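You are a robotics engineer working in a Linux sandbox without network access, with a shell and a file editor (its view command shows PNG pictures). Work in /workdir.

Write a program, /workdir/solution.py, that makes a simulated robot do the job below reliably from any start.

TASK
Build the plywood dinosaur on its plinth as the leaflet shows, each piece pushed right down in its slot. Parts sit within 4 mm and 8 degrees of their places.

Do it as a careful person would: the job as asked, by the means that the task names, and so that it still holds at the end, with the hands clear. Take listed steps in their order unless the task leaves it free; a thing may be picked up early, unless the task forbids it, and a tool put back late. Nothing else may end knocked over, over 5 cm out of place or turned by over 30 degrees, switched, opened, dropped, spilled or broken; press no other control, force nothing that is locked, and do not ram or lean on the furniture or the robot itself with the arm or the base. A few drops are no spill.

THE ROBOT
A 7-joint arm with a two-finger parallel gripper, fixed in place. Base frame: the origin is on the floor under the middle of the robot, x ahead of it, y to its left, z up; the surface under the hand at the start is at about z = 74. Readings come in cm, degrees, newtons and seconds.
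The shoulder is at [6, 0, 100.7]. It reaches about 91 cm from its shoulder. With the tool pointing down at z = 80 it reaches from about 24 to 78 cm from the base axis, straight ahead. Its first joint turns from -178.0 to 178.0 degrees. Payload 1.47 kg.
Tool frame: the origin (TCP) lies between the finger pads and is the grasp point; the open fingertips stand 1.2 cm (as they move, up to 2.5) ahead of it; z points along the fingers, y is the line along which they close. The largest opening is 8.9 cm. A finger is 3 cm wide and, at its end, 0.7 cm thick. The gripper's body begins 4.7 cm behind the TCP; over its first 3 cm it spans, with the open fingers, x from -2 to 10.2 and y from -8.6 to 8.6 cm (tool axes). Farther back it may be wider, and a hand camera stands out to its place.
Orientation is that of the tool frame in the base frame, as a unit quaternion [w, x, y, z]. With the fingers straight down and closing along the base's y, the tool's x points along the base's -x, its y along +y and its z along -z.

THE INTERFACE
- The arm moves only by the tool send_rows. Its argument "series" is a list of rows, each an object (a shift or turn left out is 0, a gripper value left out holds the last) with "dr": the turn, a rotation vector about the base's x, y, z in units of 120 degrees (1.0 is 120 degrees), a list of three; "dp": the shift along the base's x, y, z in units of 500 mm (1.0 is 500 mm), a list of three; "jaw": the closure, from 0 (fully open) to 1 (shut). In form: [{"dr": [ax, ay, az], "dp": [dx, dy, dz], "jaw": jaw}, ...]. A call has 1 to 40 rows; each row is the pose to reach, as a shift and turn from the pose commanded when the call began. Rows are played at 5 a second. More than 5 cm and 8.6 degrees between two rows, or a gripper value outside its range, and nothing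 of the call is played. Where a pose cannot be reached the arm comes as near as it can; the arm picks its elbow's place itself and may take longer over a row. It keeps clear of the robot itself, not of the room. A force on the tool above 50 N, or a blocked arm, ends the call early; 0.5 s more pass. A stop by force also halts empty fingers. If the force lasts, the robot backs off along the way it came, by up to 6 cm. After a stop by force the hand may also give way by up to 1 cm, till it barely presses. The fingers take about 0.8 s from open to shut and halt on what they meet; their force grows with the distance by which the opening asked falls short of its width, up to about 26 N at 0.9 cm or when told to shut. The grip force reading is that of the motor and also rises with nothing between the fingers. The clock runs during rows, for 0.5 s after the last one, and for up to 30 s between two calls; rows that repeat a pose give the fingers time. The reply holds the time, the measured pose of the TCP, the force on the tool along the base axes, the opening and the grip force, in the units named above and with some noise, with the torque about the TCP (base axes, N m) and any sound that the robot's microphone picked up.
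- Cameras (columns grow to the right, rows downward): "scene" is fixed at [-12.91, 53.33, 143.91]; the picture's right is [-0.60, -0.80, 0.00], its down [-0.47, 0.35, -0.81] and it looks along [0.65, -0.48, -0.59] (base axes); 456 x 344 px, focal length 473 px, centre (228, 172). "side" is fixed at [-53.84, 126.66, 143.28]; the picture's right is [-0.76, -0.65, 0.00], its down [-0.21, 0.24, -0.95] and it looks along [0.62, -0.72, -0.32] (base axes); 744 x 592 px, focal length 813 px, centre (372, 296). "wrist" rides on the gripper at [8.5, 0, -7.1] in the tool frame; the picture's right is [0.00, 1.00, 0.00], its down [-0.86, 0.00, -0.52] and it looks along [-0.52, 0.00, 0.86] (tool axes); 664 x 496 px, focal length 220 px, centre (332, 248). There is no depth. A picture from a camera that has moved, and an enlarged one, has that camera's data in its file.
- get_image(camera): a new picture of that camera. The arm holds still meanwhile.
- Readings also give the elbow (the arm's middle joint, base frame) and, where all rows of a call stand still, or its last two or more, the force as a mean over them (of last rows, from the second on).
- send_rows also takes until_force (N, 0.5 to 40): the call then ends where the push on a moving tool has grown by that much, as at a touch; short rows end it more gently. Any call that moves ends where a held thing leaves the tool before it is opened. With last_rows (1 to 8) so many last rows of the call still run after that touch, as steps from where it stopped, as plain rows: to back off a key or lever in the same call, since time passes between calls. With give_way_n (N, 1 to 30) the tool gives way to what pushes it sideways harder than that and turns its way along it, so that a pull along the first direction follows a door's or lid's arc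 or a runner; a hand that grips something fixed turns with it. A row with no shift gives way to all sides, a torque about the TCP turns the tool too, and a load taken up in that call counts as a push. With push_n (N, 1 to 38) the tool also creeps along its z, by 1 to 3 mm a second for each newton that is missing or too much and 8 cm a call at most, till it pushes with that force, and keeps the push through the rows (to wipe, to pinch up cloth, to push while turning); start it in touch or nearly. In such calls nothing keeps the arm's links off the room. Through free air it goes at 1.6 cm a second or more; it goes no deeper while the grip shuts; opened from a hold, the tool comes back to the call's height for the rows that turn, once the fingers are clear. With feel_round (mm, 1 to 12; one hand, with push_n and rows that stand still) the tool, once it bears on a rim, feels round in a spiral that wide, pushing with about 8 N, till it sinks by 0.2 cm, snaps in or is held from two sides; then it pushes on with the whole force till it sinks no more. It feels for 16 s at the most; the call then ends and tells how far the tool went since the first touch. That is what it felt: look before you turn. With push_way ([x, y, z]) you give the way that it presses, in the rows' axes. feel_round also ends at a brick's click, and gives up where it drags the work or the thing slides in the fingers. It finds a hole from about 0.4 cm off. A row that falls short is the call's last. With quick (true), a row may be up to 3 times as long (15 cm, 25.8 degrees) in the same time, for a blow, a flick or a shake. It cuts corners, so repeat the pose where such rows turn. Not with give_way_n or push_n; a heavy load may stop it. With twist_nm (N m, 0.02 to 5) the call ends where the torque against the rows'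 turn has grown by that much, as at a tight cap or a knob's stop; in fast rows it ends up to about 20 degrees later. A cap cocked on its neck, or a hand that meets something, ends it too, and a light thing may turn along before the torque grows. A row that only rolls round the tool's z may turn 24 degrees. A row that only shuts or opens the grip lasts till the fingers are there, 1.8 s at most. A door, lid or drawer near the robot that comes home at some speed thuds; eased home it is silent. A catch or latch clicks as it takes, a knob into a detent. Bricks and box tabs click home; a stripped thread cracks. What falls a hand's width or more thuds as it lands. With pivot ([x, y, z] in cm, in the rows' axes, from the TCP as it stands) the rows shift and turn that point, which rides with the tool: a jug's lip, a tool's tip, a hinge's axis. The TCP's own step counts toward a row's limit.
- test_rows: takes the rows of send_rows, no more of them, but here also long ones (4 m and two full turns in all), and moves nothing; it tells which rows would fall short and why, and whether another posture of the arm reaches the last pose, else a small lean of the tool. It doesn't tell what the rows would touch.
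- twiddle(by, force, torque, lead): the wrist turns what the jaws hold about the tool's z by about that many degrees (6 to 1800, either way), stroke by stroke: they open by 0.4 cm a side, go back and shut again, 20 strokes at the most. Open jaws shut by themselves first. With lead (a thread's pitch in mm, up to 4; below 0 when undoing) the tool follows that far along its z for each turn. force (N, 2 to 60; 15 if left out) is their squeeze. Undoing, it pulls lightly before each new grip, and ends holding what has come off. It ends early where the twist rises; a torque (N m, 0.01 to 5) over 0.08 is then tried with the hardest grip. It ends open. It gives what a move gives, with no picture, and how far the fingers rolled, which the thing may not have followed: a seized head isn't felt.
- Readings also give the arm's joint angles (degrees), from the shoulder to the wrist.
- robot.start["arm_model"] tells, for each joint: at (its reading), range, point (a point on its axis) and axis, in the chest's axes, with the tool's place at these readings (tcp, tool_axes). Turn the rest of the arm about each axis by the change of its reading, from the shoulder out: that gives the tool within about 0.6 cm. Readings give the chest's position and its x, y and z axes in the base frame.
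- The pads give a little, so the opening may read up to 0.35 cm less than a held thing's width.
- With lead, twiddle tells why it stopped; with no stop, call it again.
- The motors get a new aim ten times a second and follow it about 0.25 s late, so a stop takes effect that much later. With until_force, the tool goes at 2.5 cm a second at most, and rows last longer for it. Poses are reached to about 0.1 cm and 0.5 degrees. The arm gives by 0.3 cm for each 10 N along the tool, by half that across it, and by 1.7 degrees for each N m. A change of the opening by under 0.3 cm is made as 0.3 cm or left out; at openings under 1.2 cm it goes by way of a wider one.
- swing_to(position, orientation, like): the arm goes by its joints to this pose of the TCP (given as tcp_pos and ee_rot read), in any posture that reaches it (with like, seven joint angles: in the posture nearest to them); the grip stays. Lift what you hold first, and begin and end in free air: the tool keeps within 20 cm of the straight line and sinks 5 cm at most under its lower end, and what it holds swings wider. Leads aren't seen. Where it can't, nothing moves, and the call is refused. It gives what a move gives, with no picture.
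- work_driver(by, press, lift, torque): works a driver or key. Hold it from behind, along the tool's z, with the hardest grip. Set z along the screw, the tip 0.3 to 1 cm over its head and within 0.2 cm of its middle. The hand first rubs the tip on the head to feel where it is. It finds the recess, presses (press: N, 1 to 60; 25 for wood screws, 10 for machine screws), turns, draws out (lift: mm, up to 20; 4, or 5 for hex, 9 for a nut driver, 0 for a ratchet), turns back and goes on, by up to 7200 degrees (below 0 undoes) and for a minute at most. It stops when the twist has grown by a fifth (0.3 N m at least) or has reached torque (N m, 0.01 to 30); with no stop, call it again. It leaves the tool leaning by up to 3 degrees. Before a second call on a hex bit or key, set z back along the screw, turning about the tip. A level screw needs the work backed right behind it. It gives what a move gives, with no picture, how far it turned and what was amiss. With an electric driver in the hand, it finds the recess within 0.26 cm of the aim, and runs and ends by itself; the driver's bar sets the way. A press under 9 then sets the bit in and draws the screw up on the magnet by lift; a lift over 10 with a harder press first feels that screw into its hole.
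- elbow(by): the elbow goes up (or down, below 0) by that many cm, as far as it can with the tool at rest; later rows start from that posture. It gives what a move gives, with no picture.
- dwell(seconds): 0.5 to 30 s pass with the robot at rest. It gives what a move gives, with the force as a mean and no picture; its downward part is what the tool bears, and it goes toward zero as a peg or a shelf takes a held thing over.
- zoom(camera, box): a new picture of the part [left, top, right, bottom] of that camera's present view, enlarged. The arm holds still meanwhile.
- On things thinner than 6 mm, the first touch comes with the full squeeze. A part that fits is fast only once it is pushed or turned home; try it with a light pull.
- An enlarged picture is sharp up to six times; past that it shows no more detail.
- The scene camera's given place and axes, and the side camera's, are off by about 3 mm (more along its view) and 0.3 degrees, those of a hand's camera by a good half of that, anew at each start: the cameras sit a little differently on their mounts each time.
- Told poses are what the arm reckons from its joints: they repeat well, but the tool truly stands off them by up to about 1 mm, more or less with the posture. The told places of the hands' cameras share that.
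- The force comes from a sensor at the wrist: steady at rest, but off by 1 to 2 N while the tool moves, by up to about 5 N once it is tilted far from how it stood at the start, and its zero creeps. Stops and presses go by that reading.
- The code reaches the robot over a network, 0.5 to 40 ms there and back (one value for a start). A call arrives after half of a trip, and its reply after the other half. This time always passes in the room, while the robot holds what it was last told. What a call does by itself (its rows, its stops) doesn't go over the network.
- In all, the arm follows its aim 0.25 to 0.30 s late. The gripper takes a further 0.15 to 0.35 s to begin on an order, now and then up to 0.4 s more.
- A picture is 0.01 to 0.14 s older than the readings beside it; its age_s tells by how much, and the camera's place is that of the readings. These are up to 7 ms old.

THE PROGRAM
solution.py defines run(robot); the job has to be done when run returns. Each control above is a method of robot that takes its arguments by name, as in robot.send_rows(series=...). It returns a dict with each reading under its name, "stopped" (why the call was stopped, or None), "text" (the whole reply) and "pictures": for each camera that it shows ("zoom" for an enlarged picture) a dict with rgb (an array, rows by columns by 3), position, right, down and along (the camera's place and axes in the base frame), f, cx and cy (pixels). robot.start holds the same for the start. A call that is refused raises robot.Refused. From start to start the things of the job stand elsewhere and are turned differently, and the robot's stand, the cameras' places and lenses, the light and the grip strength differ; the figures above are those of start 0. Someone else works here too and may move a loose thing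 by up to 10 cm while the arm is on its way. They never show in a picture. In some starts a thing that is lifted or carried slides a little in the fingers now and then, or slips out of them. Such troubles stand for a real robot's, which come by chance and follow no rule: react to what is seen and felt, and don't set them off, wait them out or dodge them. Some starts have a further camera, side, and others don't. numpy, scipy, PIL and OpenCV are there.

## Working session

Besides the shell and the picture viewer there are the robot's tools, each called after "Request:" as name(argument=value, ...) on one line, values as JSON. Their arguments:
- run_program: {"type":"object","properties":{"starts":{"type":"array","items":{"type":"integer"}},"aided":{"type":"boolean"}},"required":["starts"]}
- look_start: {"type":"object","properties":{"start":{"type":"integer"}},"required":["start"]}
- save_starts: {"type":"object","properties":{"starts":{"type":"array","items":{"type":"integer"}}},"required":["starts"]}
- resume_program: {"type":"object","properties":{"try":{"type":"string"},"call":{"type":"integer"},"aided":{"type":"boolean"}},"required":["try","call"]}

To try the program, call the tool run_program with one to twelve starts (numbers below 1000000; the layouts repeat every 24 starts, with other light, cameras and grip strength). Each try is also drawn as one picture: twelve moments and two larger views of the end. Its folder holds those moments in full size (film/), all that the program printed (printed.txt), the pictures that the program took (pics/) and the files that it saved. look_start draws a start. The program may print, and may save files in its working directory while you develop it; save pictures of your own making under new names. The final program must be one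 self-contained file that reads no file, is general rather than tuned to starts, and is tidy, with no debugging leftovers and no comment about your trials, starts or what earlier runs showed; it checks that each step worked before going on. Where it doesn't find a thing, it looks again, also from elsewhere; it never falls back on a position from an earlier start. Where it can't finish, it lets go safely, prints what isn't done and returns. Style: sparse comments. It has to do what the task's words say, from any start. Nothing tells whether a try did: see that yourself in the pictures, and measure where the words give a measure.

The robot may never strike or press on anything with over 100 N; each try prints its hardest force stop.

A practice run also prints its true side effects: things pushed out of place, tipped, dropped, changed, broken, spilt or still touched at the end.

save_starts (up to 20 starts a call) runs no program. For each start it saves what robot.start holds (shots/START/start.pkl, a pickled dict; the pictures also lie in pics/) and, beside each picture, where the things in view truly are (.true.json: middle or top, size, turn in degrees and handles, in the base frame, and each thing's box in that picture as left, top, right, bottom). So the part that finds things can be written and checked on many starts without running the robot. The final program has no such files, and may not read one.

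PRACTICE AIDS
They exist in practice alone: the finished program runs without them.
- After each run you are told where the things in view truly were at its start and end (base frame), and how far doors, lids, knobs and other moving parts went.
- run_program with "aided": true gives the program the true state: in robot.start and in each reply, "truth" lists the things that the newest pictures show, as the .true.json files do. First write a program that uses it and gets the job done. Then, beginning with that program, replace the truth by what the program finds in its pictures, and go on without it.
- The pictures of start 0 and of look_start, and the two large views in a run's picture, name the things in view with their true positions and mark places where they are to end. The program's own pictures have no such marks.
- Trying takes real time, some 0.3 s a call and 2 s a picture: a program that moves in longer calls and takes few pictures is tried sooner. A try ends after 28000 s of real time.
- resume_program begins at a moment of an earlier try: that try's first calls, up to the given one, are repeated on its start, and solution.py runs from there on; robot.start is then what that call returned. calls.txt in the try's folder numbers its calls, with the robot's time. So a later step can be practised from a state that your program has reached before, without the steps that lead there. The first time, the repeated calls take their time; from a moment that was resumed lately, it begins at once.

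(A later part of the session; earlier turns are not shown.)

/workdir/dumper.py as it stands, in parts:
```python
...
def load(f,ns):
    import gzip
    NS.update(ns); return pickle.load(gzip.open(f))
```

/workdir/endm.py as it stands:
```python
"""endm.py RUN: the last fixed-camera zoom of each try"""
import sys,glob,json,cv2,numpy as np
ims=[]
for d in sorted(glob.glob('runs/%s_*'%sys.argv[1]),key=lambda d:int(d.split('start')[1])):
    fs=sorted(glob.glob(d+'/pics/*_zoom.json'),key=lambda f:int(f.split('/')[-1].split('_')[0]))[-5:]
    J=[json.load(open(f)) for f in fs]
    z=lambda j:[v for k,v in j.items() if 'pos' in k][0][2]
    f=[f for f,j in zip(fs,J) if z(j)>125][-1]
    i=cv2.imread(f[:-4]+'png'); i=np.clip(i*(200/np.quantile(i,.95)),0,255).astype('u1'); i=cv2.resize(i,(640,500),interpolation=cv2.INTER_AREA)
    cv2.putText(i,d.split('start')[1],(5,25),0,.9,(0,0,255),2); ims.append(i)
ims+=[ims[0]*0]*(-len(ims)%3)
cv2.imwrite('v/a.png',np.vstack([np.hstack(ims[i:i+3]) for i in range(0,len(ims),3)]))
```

View /workdir/v/a.png

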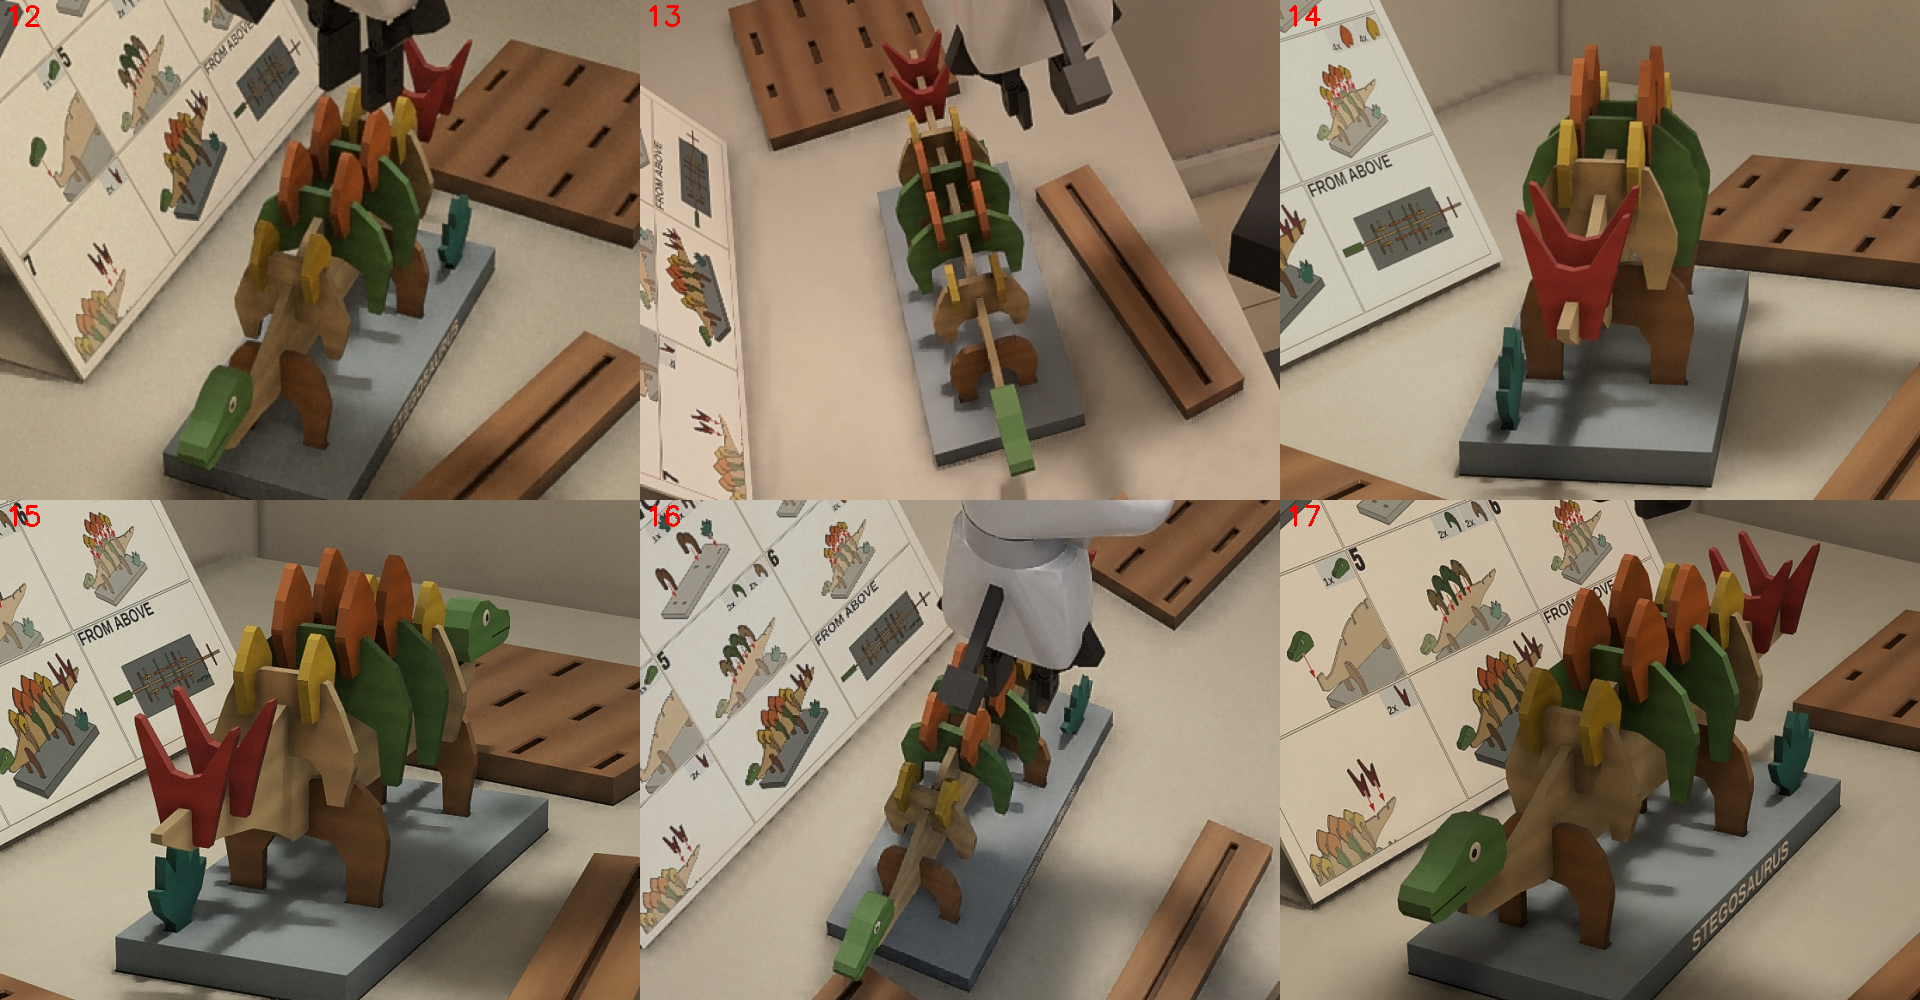

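Request:
run_program(starts=[18,19,20,21,22,23])

```text
start 18: the program ran to its end; ended at 782 s after 392 calls; force stops 0; side effects: none; picture: runs/051_start18/film.png
truly, at the start (base frame, cm): dinosaur plinth middle [45.1, 39.7, 75.0], turned -48.0 degrees; narrow leg piece middle [24.7, 72.8, 78.8], turned -53.0 degrees; wide leg piece middle [31.6, 63.6, 78.8], turned -53.0 degrees; backbone piece middle [32.8, 27.8, 79.4], turned -54.0 degrees; head piece middle [16.1, 49.5, 75.7], turned 69.0 degrees; small rib piece middle [14.6, 64.6, 78.3], turned -53.0 degrees; yellow back plate middle [58.9, 16.2, 77.1], turned -45.0 degrees; yellow back plate middle [68.1, 14.8, 77.1], turned -45.0 degrees; large rib piece middle [19.6, 68.7, 79.0], turned -53.0 degrees; orange back plate middle [64.2, 10.9, 77.7], turned -45.0 degrees; orange back plate middle [62.8, 20.1, 77.7], turned -45.0 degrees; large rib piece middle [26.6, 59.4, 79.0], turned -53.0 degrees; orange back plate middle [73.4, 9.5, 77.7], turned -45.0 degrees; orange back plate middle [72.0, 18.7, 77.7], turned -45.0 degrees; small rib piece middle [21.2, 55.8, 78.3], turned -53.0 degrees; yellow back plate middle [69.5, 5.6, 77.1], turned -45.0 degrees
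truly, at the end (base frame, cm): dinosaur plinth middle [45.1, 39.7, 75.0], turned -48.0 degrees; narrow leg piece middle [38.4, 47.1, 78.8], turned -138.0 degrees; wide leg piece middle [48.4, 36.0, 78.8], turned -138.0 degrees; backbone piece middle [46.3, 38.3, 84.3], turned -48.0 degrees; head piece middle [32.3, 53.8, 84.8], turned -48.0 degrees; small rib piece middle [40.0, 45.3, 84.8], turned -136.0 degrees; yellow back plate middle [48.7, 33.0, 89.3], turned -48.0 degrees; yellow back plate middle [41.3, 46.5, 88.2], turned 134.0 degrees; large rib piece middle [43.4, 41.6, 85.8], turned -138.0 degrees; orange back plate middle [44.7, 42.8, 90.5], turned 132.0 degrees; orange back plate middle [45.4, 36.6, 90.9], turned 133.0 degrees; large rib piece middle [46.7, 37.9, 86.2], turned -137.0 degrees; orange back plate middle [42.0, 40.4, 90.5], turned 132.0 degrees; orange back plate middle [48.0, 39.1, 90.9], turned 133.0 degrees; small rib piece middle [50.1, 34.2, 85.9], turned -138.0 degrees; yellow back plate middle [38.7, 44.0, 88.2], turned 133.0 degrees
The head is slid by 4.2 cm to make room.
The rib rack is slid by 4.1 cm to make room.
The dinosaur is built.

start 19: the program ran to its end; ended at 784 s after 380 calls; force stops 0; side effects: none; picture: runs/051_start19/film.png
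truly, at the start (base frame, cm): dinosaur plinth middle [40.5, 46.9, 75.0], turned 118.0 degrees; narrow leg piece middle [19.1, 81.3, 78.8], turned -65.0 degrees; wide leg piece middle [24.0, 70.9, 78.8], turned -65.0 degrees; backbone piece middle [24.0, 37.6, 79.4], turned -45.0 degrees; head piece middle [4.7, 56.6, 75.7], turned -25.0 degrees; small rib piece middle [7.6, 75.3, 78.3], turned -65.0 degrees; yellow back plate middle [52.7, 26.8, 77.1], turned -61.0 degrees; yellow back plate middle [61.1, 22.9, 77.1], turned -61.0 degrees; large rib piece middle [13.3, 78.3, 79.0], turned -65.0 degrees; orange back plate middle [56.3, 20.2, 77.7], turned -61.0 degrees; orange back plate middle [57.5, 29.4, 77.7], turned -61.0 degrees; large rib piece middle [18.3, 67.8, 79.0], turned -65.0 degrees; orange back plate middle [64.7, 16.3, 77.7], turned -61.0 degrees; orange back plate middle [65.9, 25.5, 77.7], turned -61.0 degrees; small rib piece middle [12.3, 65.3, 78.3], turned -65.0 degrees; yellow back plate middle [59.9, 13.6, 77.1], turned -61.0 degrees
truly, at the end (base frame, cm): dinosaur plinth middle [40.5, 46.9, 75.0], turned 118.0 degrees; narrow leg piece middle [45.2, 38.1, 78.8], turned -152.0 degrees; wide leg piece middle [38.1, 51.3, 78.8], turned -152.0 degrees; backbone piece middle [39.6, 48.6, 84.3], turned 118.0 degrees; head piece middle [49.4, 30.1, 84.8], turned 118.0 degrees; small rib piece middle [36.9, 53.6, 85.9], turned -152.0 degrees; yellow back plate middle [35.3, 52.7, 89.3], turned 118.0 degrees; yellow back plate middle [42.4, 39.5, 88.2], turned 118.0 degrees; large rib piece middle [39.3, 49.1, 86.2], turned -152.0 degrees; orange back plate middle [40.0, 43.9, 90.5], turned 118.0 degrees; orange back plate middle [37.7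, 48.3, 90.9], turned 118.0 degrees; large rib piece middle [41.6, 44.7, 85.8], turned -152.0 degrees; orange back plate middle [43.2, 45.6, 90.5], turned 118.0 degrees; orange back plate middle [40.9, 50.0, 90.9], turned 118.0 degrees; small rib piece middle [44.0, 40.3, 84.8], turned -152.0 degrees; yellow back plate middle [45.6, 41.2, 88.2], turned 118.0 degrees
The plate rack is slid by 4.0 cm to make room.
The dinosaur is built.

start 20: the program ran to its end; ended at 749 s after 388 calls; force stops 0; side effects: none; picture: runs/051_start20/film.png
truly, at the start (base frame, cm): dinosaur plinth middle [56.8, 3.5, 75.0], turned -87.0 degrees; narrow leg piece middle [64.6, 37.9, 78.8], turned -96.0 degrees; wide leg piece middle [63.5, 26.4, 78.8], turned -96.0 degrees; backbone piece middle [36.0, 10.2, 79.4], turned -91.0 degrees; head piece middle [41.3, 38.0, 75.7], turned 94.0 degrees; small rib piece middle [51.6, 38.7, 78.3], turned -96.0 degrees; yellow back plate middle [46.3, -29.0, 77.1], turned -55.0 degrees; yellow back plate middle [55.1, -32.0, 77.1], turned -55.0 degrees; large rib piece middle [58.1, 38.3, 79.0], turned -96.0 degrees; orange back plate middle [50.6, -35.2, 77.7], turned -55.0 degrees; orange back plate middle [50.8, -25.9, 77.7], turned -55.0 degrees; large rib piece middle [57.0, 26.8, 79.0], turned -96.0 degrees; orange back plate middle [59.4, -38.2, 77.7], turned -55.0 degrees; orange back plate middle [59.6, -28.9, 77.7], turned -55.0 degrees; small rib piece middle [50.5, 27.7, 78.3], turned -96.0 degrees; yellow back plate middle [54.9, -41.3, 77.1], turned -55.0 degrees
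truly, at the end (base frame, cm): dinosaur plinth middle [56.8, 3.5, 75.0], turned -87.0 degrees; narrow leg piece middle [56.3, 13.5, 78.8], turned -177.0 degrees; wide leg piece middle [57.1, -1.5, 78.8], turned -177.0 degrees; backbone piece middle [56.9, 1.6, 84.3], turned -87.0 degrees; head piece middle [55.8, 22.4, 84.8], turned -87.0 degrees; small rib piece middle [56.4, 11.0, 84.8], turned -177.0 degrees; yellow back plate middle [58.2, 11.0, 88.2], turned 93.0 degrees; yellow back plate middle [55.4, -4.1, 89.3], turned -87.0 degrees; large rib piece middle [56.7, 6.0, 85.8], turned -177.0 degrees; orange back plate middle [54.9, 5.9, 90.5], turned 93.0 degrees; orange back plate middle [55.1, 0.9, 90.9], turned -87.0 degrees; large rib piece middle [56.9, 1.0, 86.2], turned -177.0 degrees; orange back plate middle [58.5, 6.1, 90.5], turned 93.0 degrees; orange back plate middle [58.7, 1.1, 90.9], turned -88.0 degrees; small rib piece middle [57.2, -4.0, 85.9], turned -177.0 degrees; yellow back plate middle [54.6, 10.9, 88.2], turned 93.0 degrees
The rib rack is slid by 4.1 cm to make room.
The dinosaur is built.

start 21: the program ran to its end; ended at 737 s after 380 calls; force stops 0; side effects: none; picture: runs/051_start21/film.png
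truly, at the start (base frame, cm): dinosaur plinth middle [40.3, 37.7, 75.0], turned -41.0 degrees; narrow leg piece middle [25.0, 71.5, 78.8], turned -46.0 degrees; wide leg piece middle [33.0, 63.1, 78.8], turned -46.0 degrees; backbone piece middle [27.9, 24.1, 79.4], turned -36.0 degrees; head piece middle [15.9, 46.2, 75.7], turned -154.0 degrees; small rib piece middle [16.0, 62.1, 78.3], turned -46.0 degrees; yellow back plate middle [54.5, 5.1, 77.1], turned -48.0 degrees; yellow back plate middle [63.6, 3.2, 77.1], turned -48.0 degrees; large rib piece middle [20.5, 66.8, 79.0], turned -46.0 degrees; orange back plate middle [59.6, -0.5, 77.7], turned -48.0 degrees; orange back plate middle [58.6, 8.8, 77.7], turned -48.0 degrees; large rib piece middle [28.5, 58.4, 79.0], turned -46.0 degrees; orange back plate middle [68.7, -2.3, 77.7], turned -48.0 degrees; orange back plate middle [67.7, 6.9, 77.7], turned -48.0 degrees; small rib piece middle [23.5, 54.2, 78.3], turned -46.0 degrees; yellow back plate middle [64.6, -6.0, 77.1], turned -48.0 degrees
truly, at the end (base frame, cm): dinosaur plinth middle [40.3, 37.7, 75.0], turned -41.0 degrees; narrow leg piece middle [32.7, 44.2, 78.8], turned -131.0 degrees; wide leg piece middle [44.0, 34.4, 78.8], turned -131.0 degrees; backbone piece middle [41.7, 36.4, 84.3], turned -41.0 degrees; head piece middle [25.9, 50.1, 84.8], turned -41.0 degrees; small rib piece middle [34.6, 42.6, 84.8], turned -130.0 degrees; yellow back plate middle [44.7, 31.4, 89.3], turned -40.0 degrees; yellow back plate middle [35.8, 44.0, 88.2], turned 139.0 degrees; large rib piece middle [38.4, 39.3, 85.8], turned -131.0 degrees; orange back plate middle [39.6, 40.6, 90.5], turned 139.0 degrees; orange back plate middle [43.4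, 37.4, 90.9], turned -41.0 degrees; large rib piece middle [42.2, 36.0, 86.2], turned -131.0 degrees; orange back plate middle [37.2, 37.9, 90.5], turned 139.0 degrees; orange back plate middle [41.0, 34.6, 90.9], turned -41.0 degrees; small rib piece middle [45.9, 32.7, 85.9], turned -131.0 degrees; yellow back plate middle [33.5, 41.2, 88.2], turned 139.0 degrees
The rib rack is slid by 4.1 cm to make room.
The dinosaur is built.

start 22: the program ran to its end; ended at 760 s after 372 calls; force stops 0; side effects: none; picture: runs/051_start22/film.png
truly, at the start (base frame, cm): dinosaur plinth middle [52.7, -0.3, 75.0], turned -105.0 degrees; narrow leg piece middle [58.1, 42.3, 78.8], turned -84.0 degrees; wide leg piece middle [59.2, 30.9, 78.8], turned -84.0 degrees; backbone piece middle [33.5, -6.7, 79.4], turned -80.0 degrees; head piece middle [33.5, 25.7, 75.7], turned 2.0 degrees; small rib piece middle [45.2, 40.6, 78.3], turned -84.0 degrees; yellow back plate middle [41.2, -27.5, 77.1], turned -87.0 degrees; yellow back plate middle [47.1, -34.6, 77.1], turned -87.0 degrees; large rib piece middle [51.6, 41.5, 79.0], turned -84.0 degrees; orange back plate middle [41.6, -34.9, 77.7], turned -87.0 degrees; orange back plate middle [46.7, -27.2, 77.7], turned -87.0 degrees; large rib piece middle [52.7, 29.9, 79.0], turned -84.0 degrees; orange back plate middle [47.5, -42.1, 77.7], turned -87.0 degrees; orange back plate middle [52.6, -34.3, 77.7], turned -87.0 degrees; small rib piece middle [46.2, 29.6, 78.3], turned -84.0 degrees; yellow back plate middle [42.0, -42.4, 77.1], turned -87.0 degrees
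truly, at the end (base frame, cm): dinosaur plinth middle [52.7, -0.3, 75.0], turned -105.0 degrees; narrow leg piece middle [55.3, 9.3, 78.8], turned 165.0 degrees; wide leg piece middle [51.4, -5.1, 78.8], turned 165.0 degrees; backbone piece middle [52.2, -2.2, 84.3], turned -105.0 degrees; head piece middle [57.7, 18.0, 84.8], turned -105.0 degrees; small rib piece middle [54.7, 6.9, 84.8], turned 165.0 degrees; yellow back plate middle [49.0, -7.1, 89.3], turned 75.0 degrees; yellow back plate middle [56.4, 6.5, 88.2], turned 74.0 degrees; large rib piece middle [53.4, 2.1, 85.8], turned 165.0 degrees; orange back plate middle [55.1, 1.6, 90.5], turned 75.0 degrees; orange back plate middle [53.8, -3.2, 90.9], turned 75.0 degrees; large rib piece middle [52.0, -2.7, 86.2], turned 165.0 degrees; orange back plate middle [51.6, 2.6, 90.5], turned 75.0 degrees; orange back plate middle [50.3, -2.2, 90.9], turned 75.0 degrees; small rib piece middle [50.8, -7.6, 85.9], turned 165.0 degrees; yellow back plate middle [52.9, 7.4, 88.2], turned 74.0 degrees
The dinosaur is built.

start 23: the program ran to its end; ended at 734 s after 372 calls; force stops 0; side effects: none; picture: runs/051_start23/film.png
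truly, at the start (base frame, cm): dinosaur plinth middle [49.3, -16.0, 75.0], turned 79.0 degrees; narrow leg piece middle [59.9, 20.8, 78.8], turned -102.0 degrees; wide leg piece middle [57.5, 9.5, 78.8], turned -102.0 degrees; backbone piece middle [33.5, -11.9, 79.4], turned -84.0 degrees; head piece middle [36.5, 18.6, 75.7], turned -21.0 degrees; small rib piece middle [47.1, 23.0, 78.3], turned -102.0 degrees; yellow back plate middle [43.7, -40.9, 77.1], turned -84.0 degrees; yellow back plate middle [49.9, -47.8, 77.1], turned -84.0 degrees; large rib piece middle [53.5, 22.0, 79.0], turned -102.0 degrees; orange back plate middle [44.4, -48.3, 77.7], turned -84.0 degrees; orange back plate middle [49.1, -40.3, 77.7], turned -84.0 degrees; large rib piece middle [51.1, 10.6, 79.0], turned -102.0 degrees; orange back plate middle [50.7, -55.2, 77.7], turned -84.0 degrees; orange back plate middle [55.4, -47.2, 77.7], turned -84.0 degrees; small rib piece middle [44.8, 12.3, 78.3], turned -102.0 degrees; yellow back plate middle [45.2, -55.8, 77.1], turned -84.0 degrees
truly, at the end (base frame, cm): dinosaur plinth middle [49.3, -16.0, 75.0], turned 79.0 degrees; narrow leg piece middle [47.4, -25.8, 78.8], turned 169.0 degrees; wide leg piece middle [50.3, -11.1, 78.8], turned 169.0 degrees; backbone piece middle [49.7, -14.1, 84.3], turned 79.0 degrees; head piece middle [45.6, -34.6, 84.8], turned 79.0 degrees; small rib piece middle [47.9, -23.4, 84.8], turned 170.0 degrees; yellow back plate middle [49.0, -8.3, 89.3], turned 79.0 degrees; yellow back plate middle [46.1, -23.0, 88.2], turned -102.0 degrees; large rib piece middle [48.8, -18.5, 85.8], turned 169.0 degrees; orange back plate middle [50.6, -18.8, 90.5], turned -101.0 degrees; orange back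 plate middle [48.0, -13.2, 90.9], turned -101.0 degrees; large rib piece middle [49.8, -13.5, 86.2], turned 169.0 degrees; orange back plate middle [51.6, -13.9, 90.9], turned -101.0 degrees; orange back plate middle [47.1, -18.1, 90.5], turned -101.0 degrees; small rib piece middle [50.8, -8.6, 85.9], turned 169.0 degrees; yellow back plate middle [49.6, -23.7, 88.2], turned -100.0 degrees
The dinosaur is built.
```

```bash
cd /workdir; python3 endm.py 051; cat > endw.py <<'E'
"""endw.py RUN_startN ...: the last wrist zooms"""
import sys,glob,json,cv2,numpy as np
rows=[]
for d in sys.argv[1:]:
    fs=sorted(glob.glob('runs/'+d+'/pics/*_zoom.json'),key=lambda f:int(f.split('/')[-1].split('_')[0]))[-5:]
    z=lambda j:[v for k,v in j.items() if 'pos' in k][0][2]
    ims=[]
    for f in [f for f in fs if z(json.load(open(f)))<125][-3:]:
        i=cv2.imread(f[:-4]+'png'); i=np.clip(i*(200/np.quantile(i,.95)),0,255).astype('u1'); i=cv2.resize(i,(600,448),interpolation=cv2.INTER_AREA)
        cv2.putText(i,d.split('start')[1],(5,25),0,.9,(0,0,255),2); ims.append(i)
    rows.append(np.hstack(ims))
cv2.imwrite('v/b.png',np.vstack(rows))
E
python3 endw.py 050_start13 050_start16
```

```text
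(no output)
```

View /workdir/v/a.png

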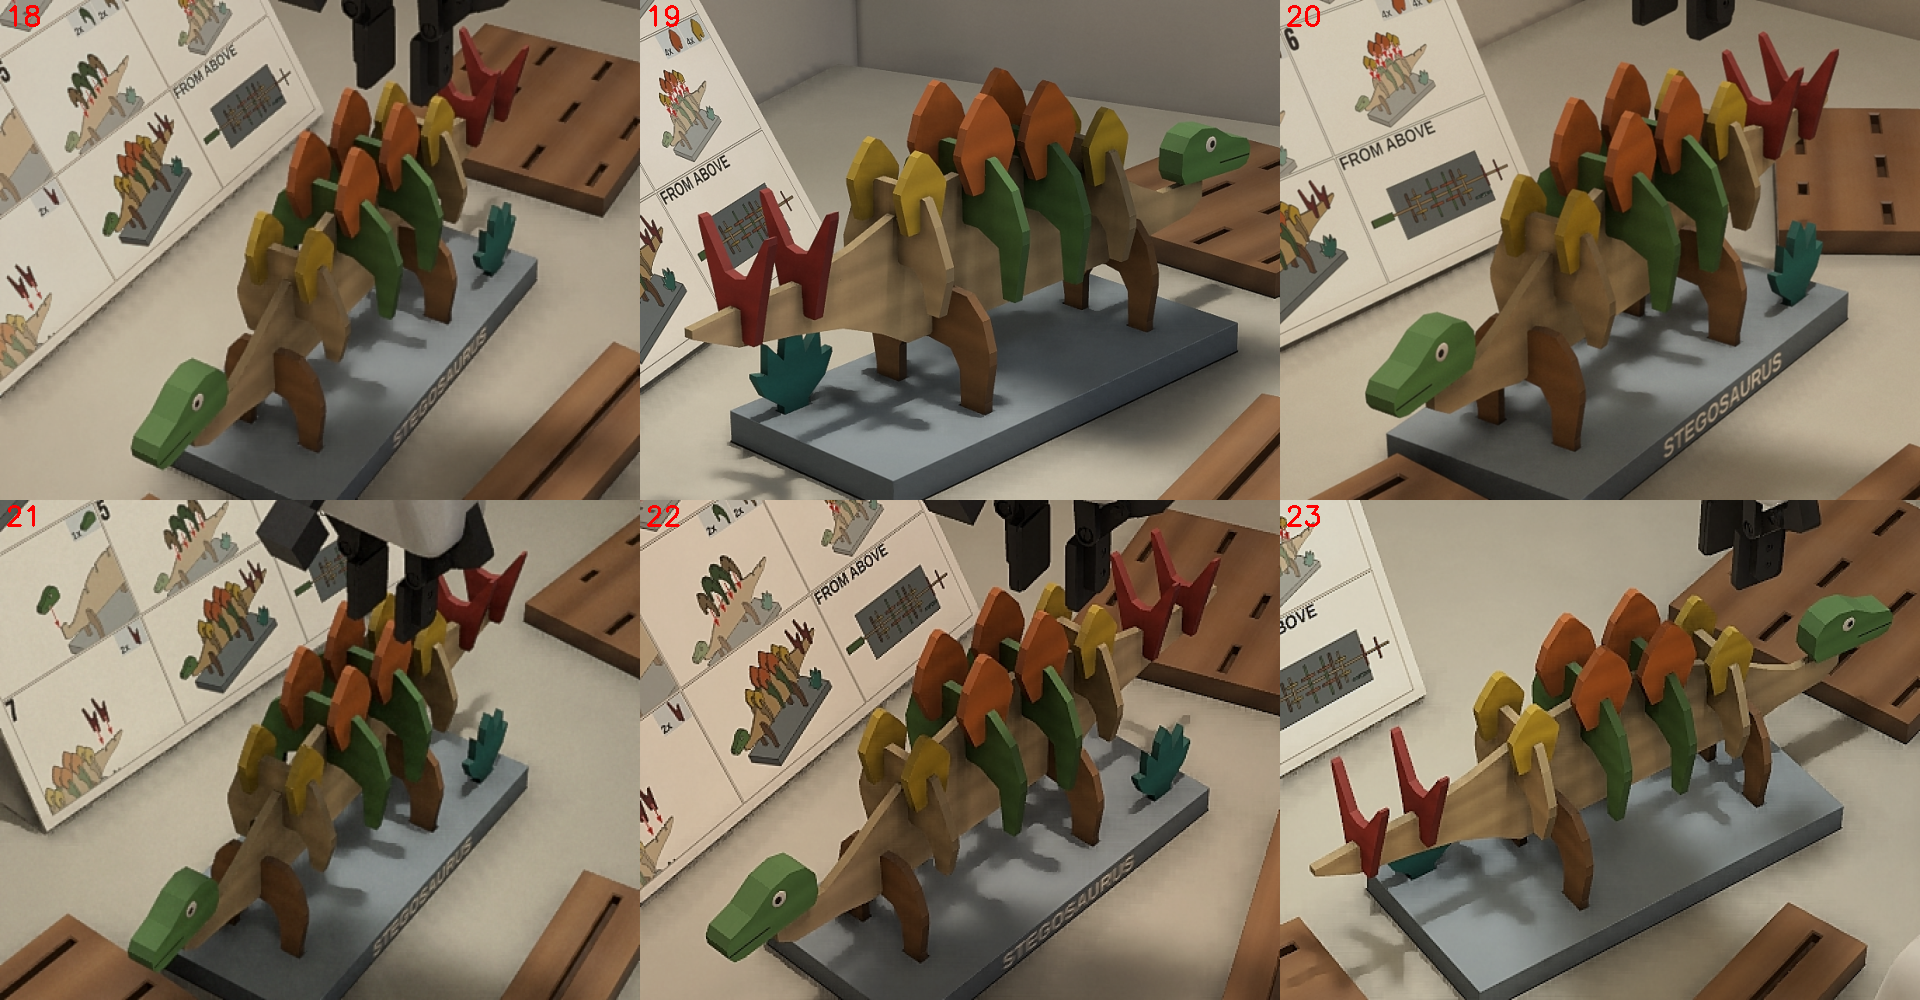

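View /workdir/v/b.png

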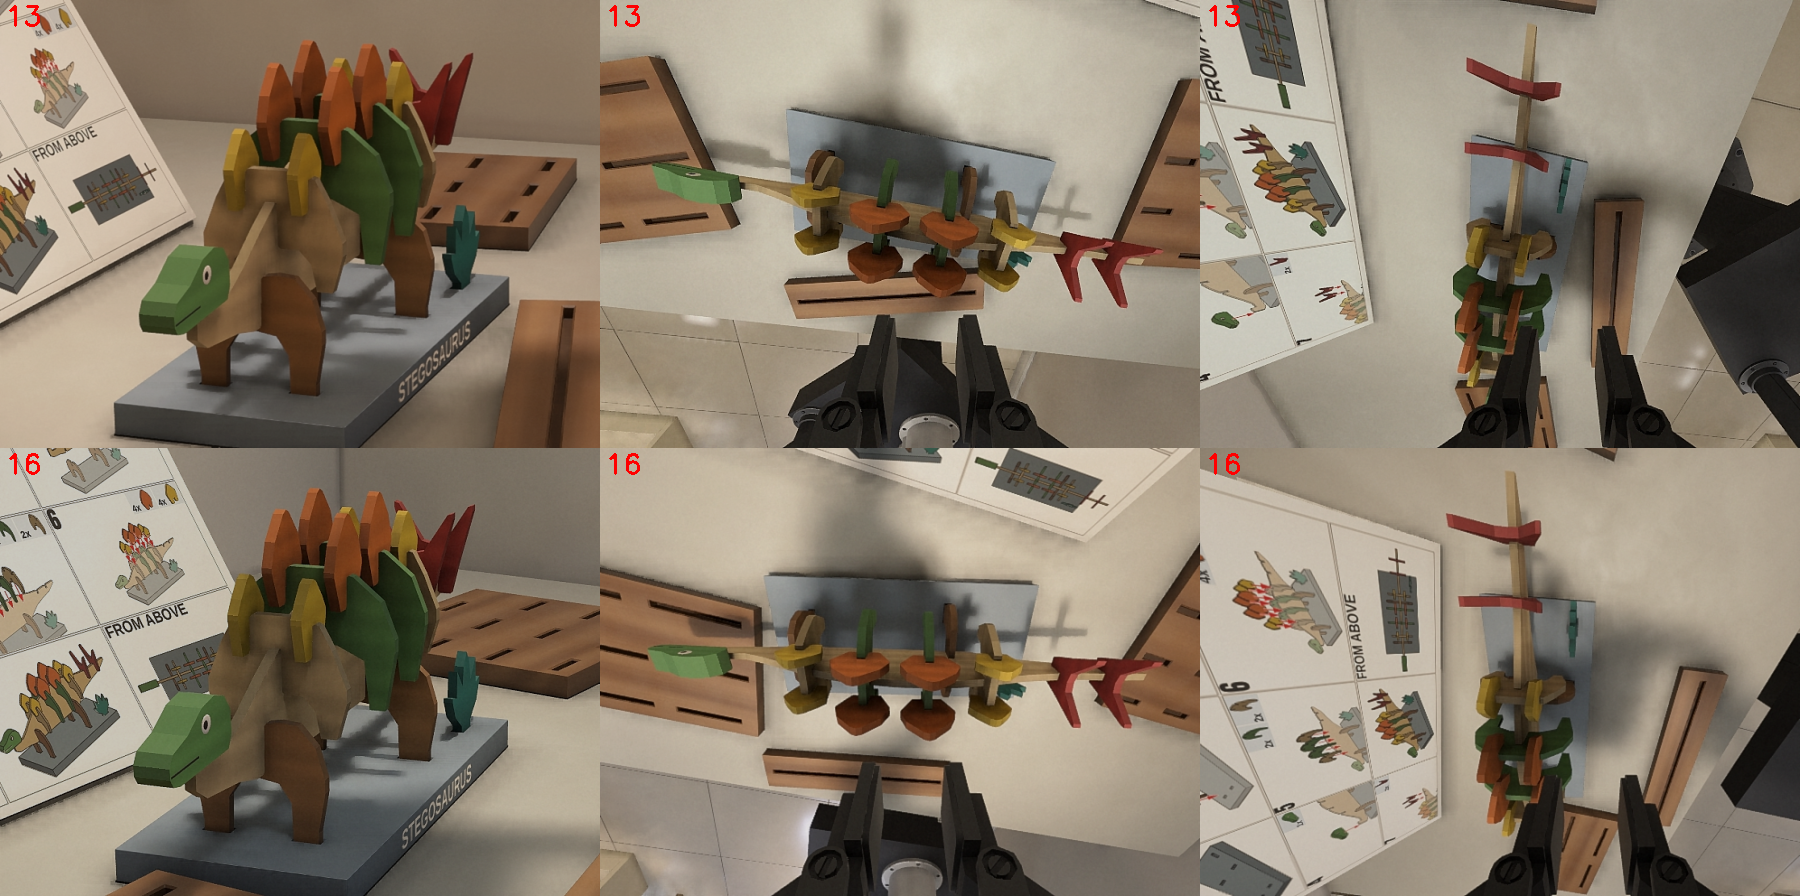

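```bash
cd /workdir && cmp solution.py final_049.py && echo same && python3 -m py_compile solution.py && wc -l solution.py && grep -nE "open\(|truth|debug|pickle|imwrite|\.save\(" solution.py | head; ls -d */ | tr '\n' ' '
```

```text
same
2319 solution.py
__pycache__/ pics/ runs/ shots/ src/ src_old_011/ src_old_022/ src_old_027/ src_old_031/ src_old_033/ src_old_036/ src_old_043/ src_old_045/ start0/ v/ 
```

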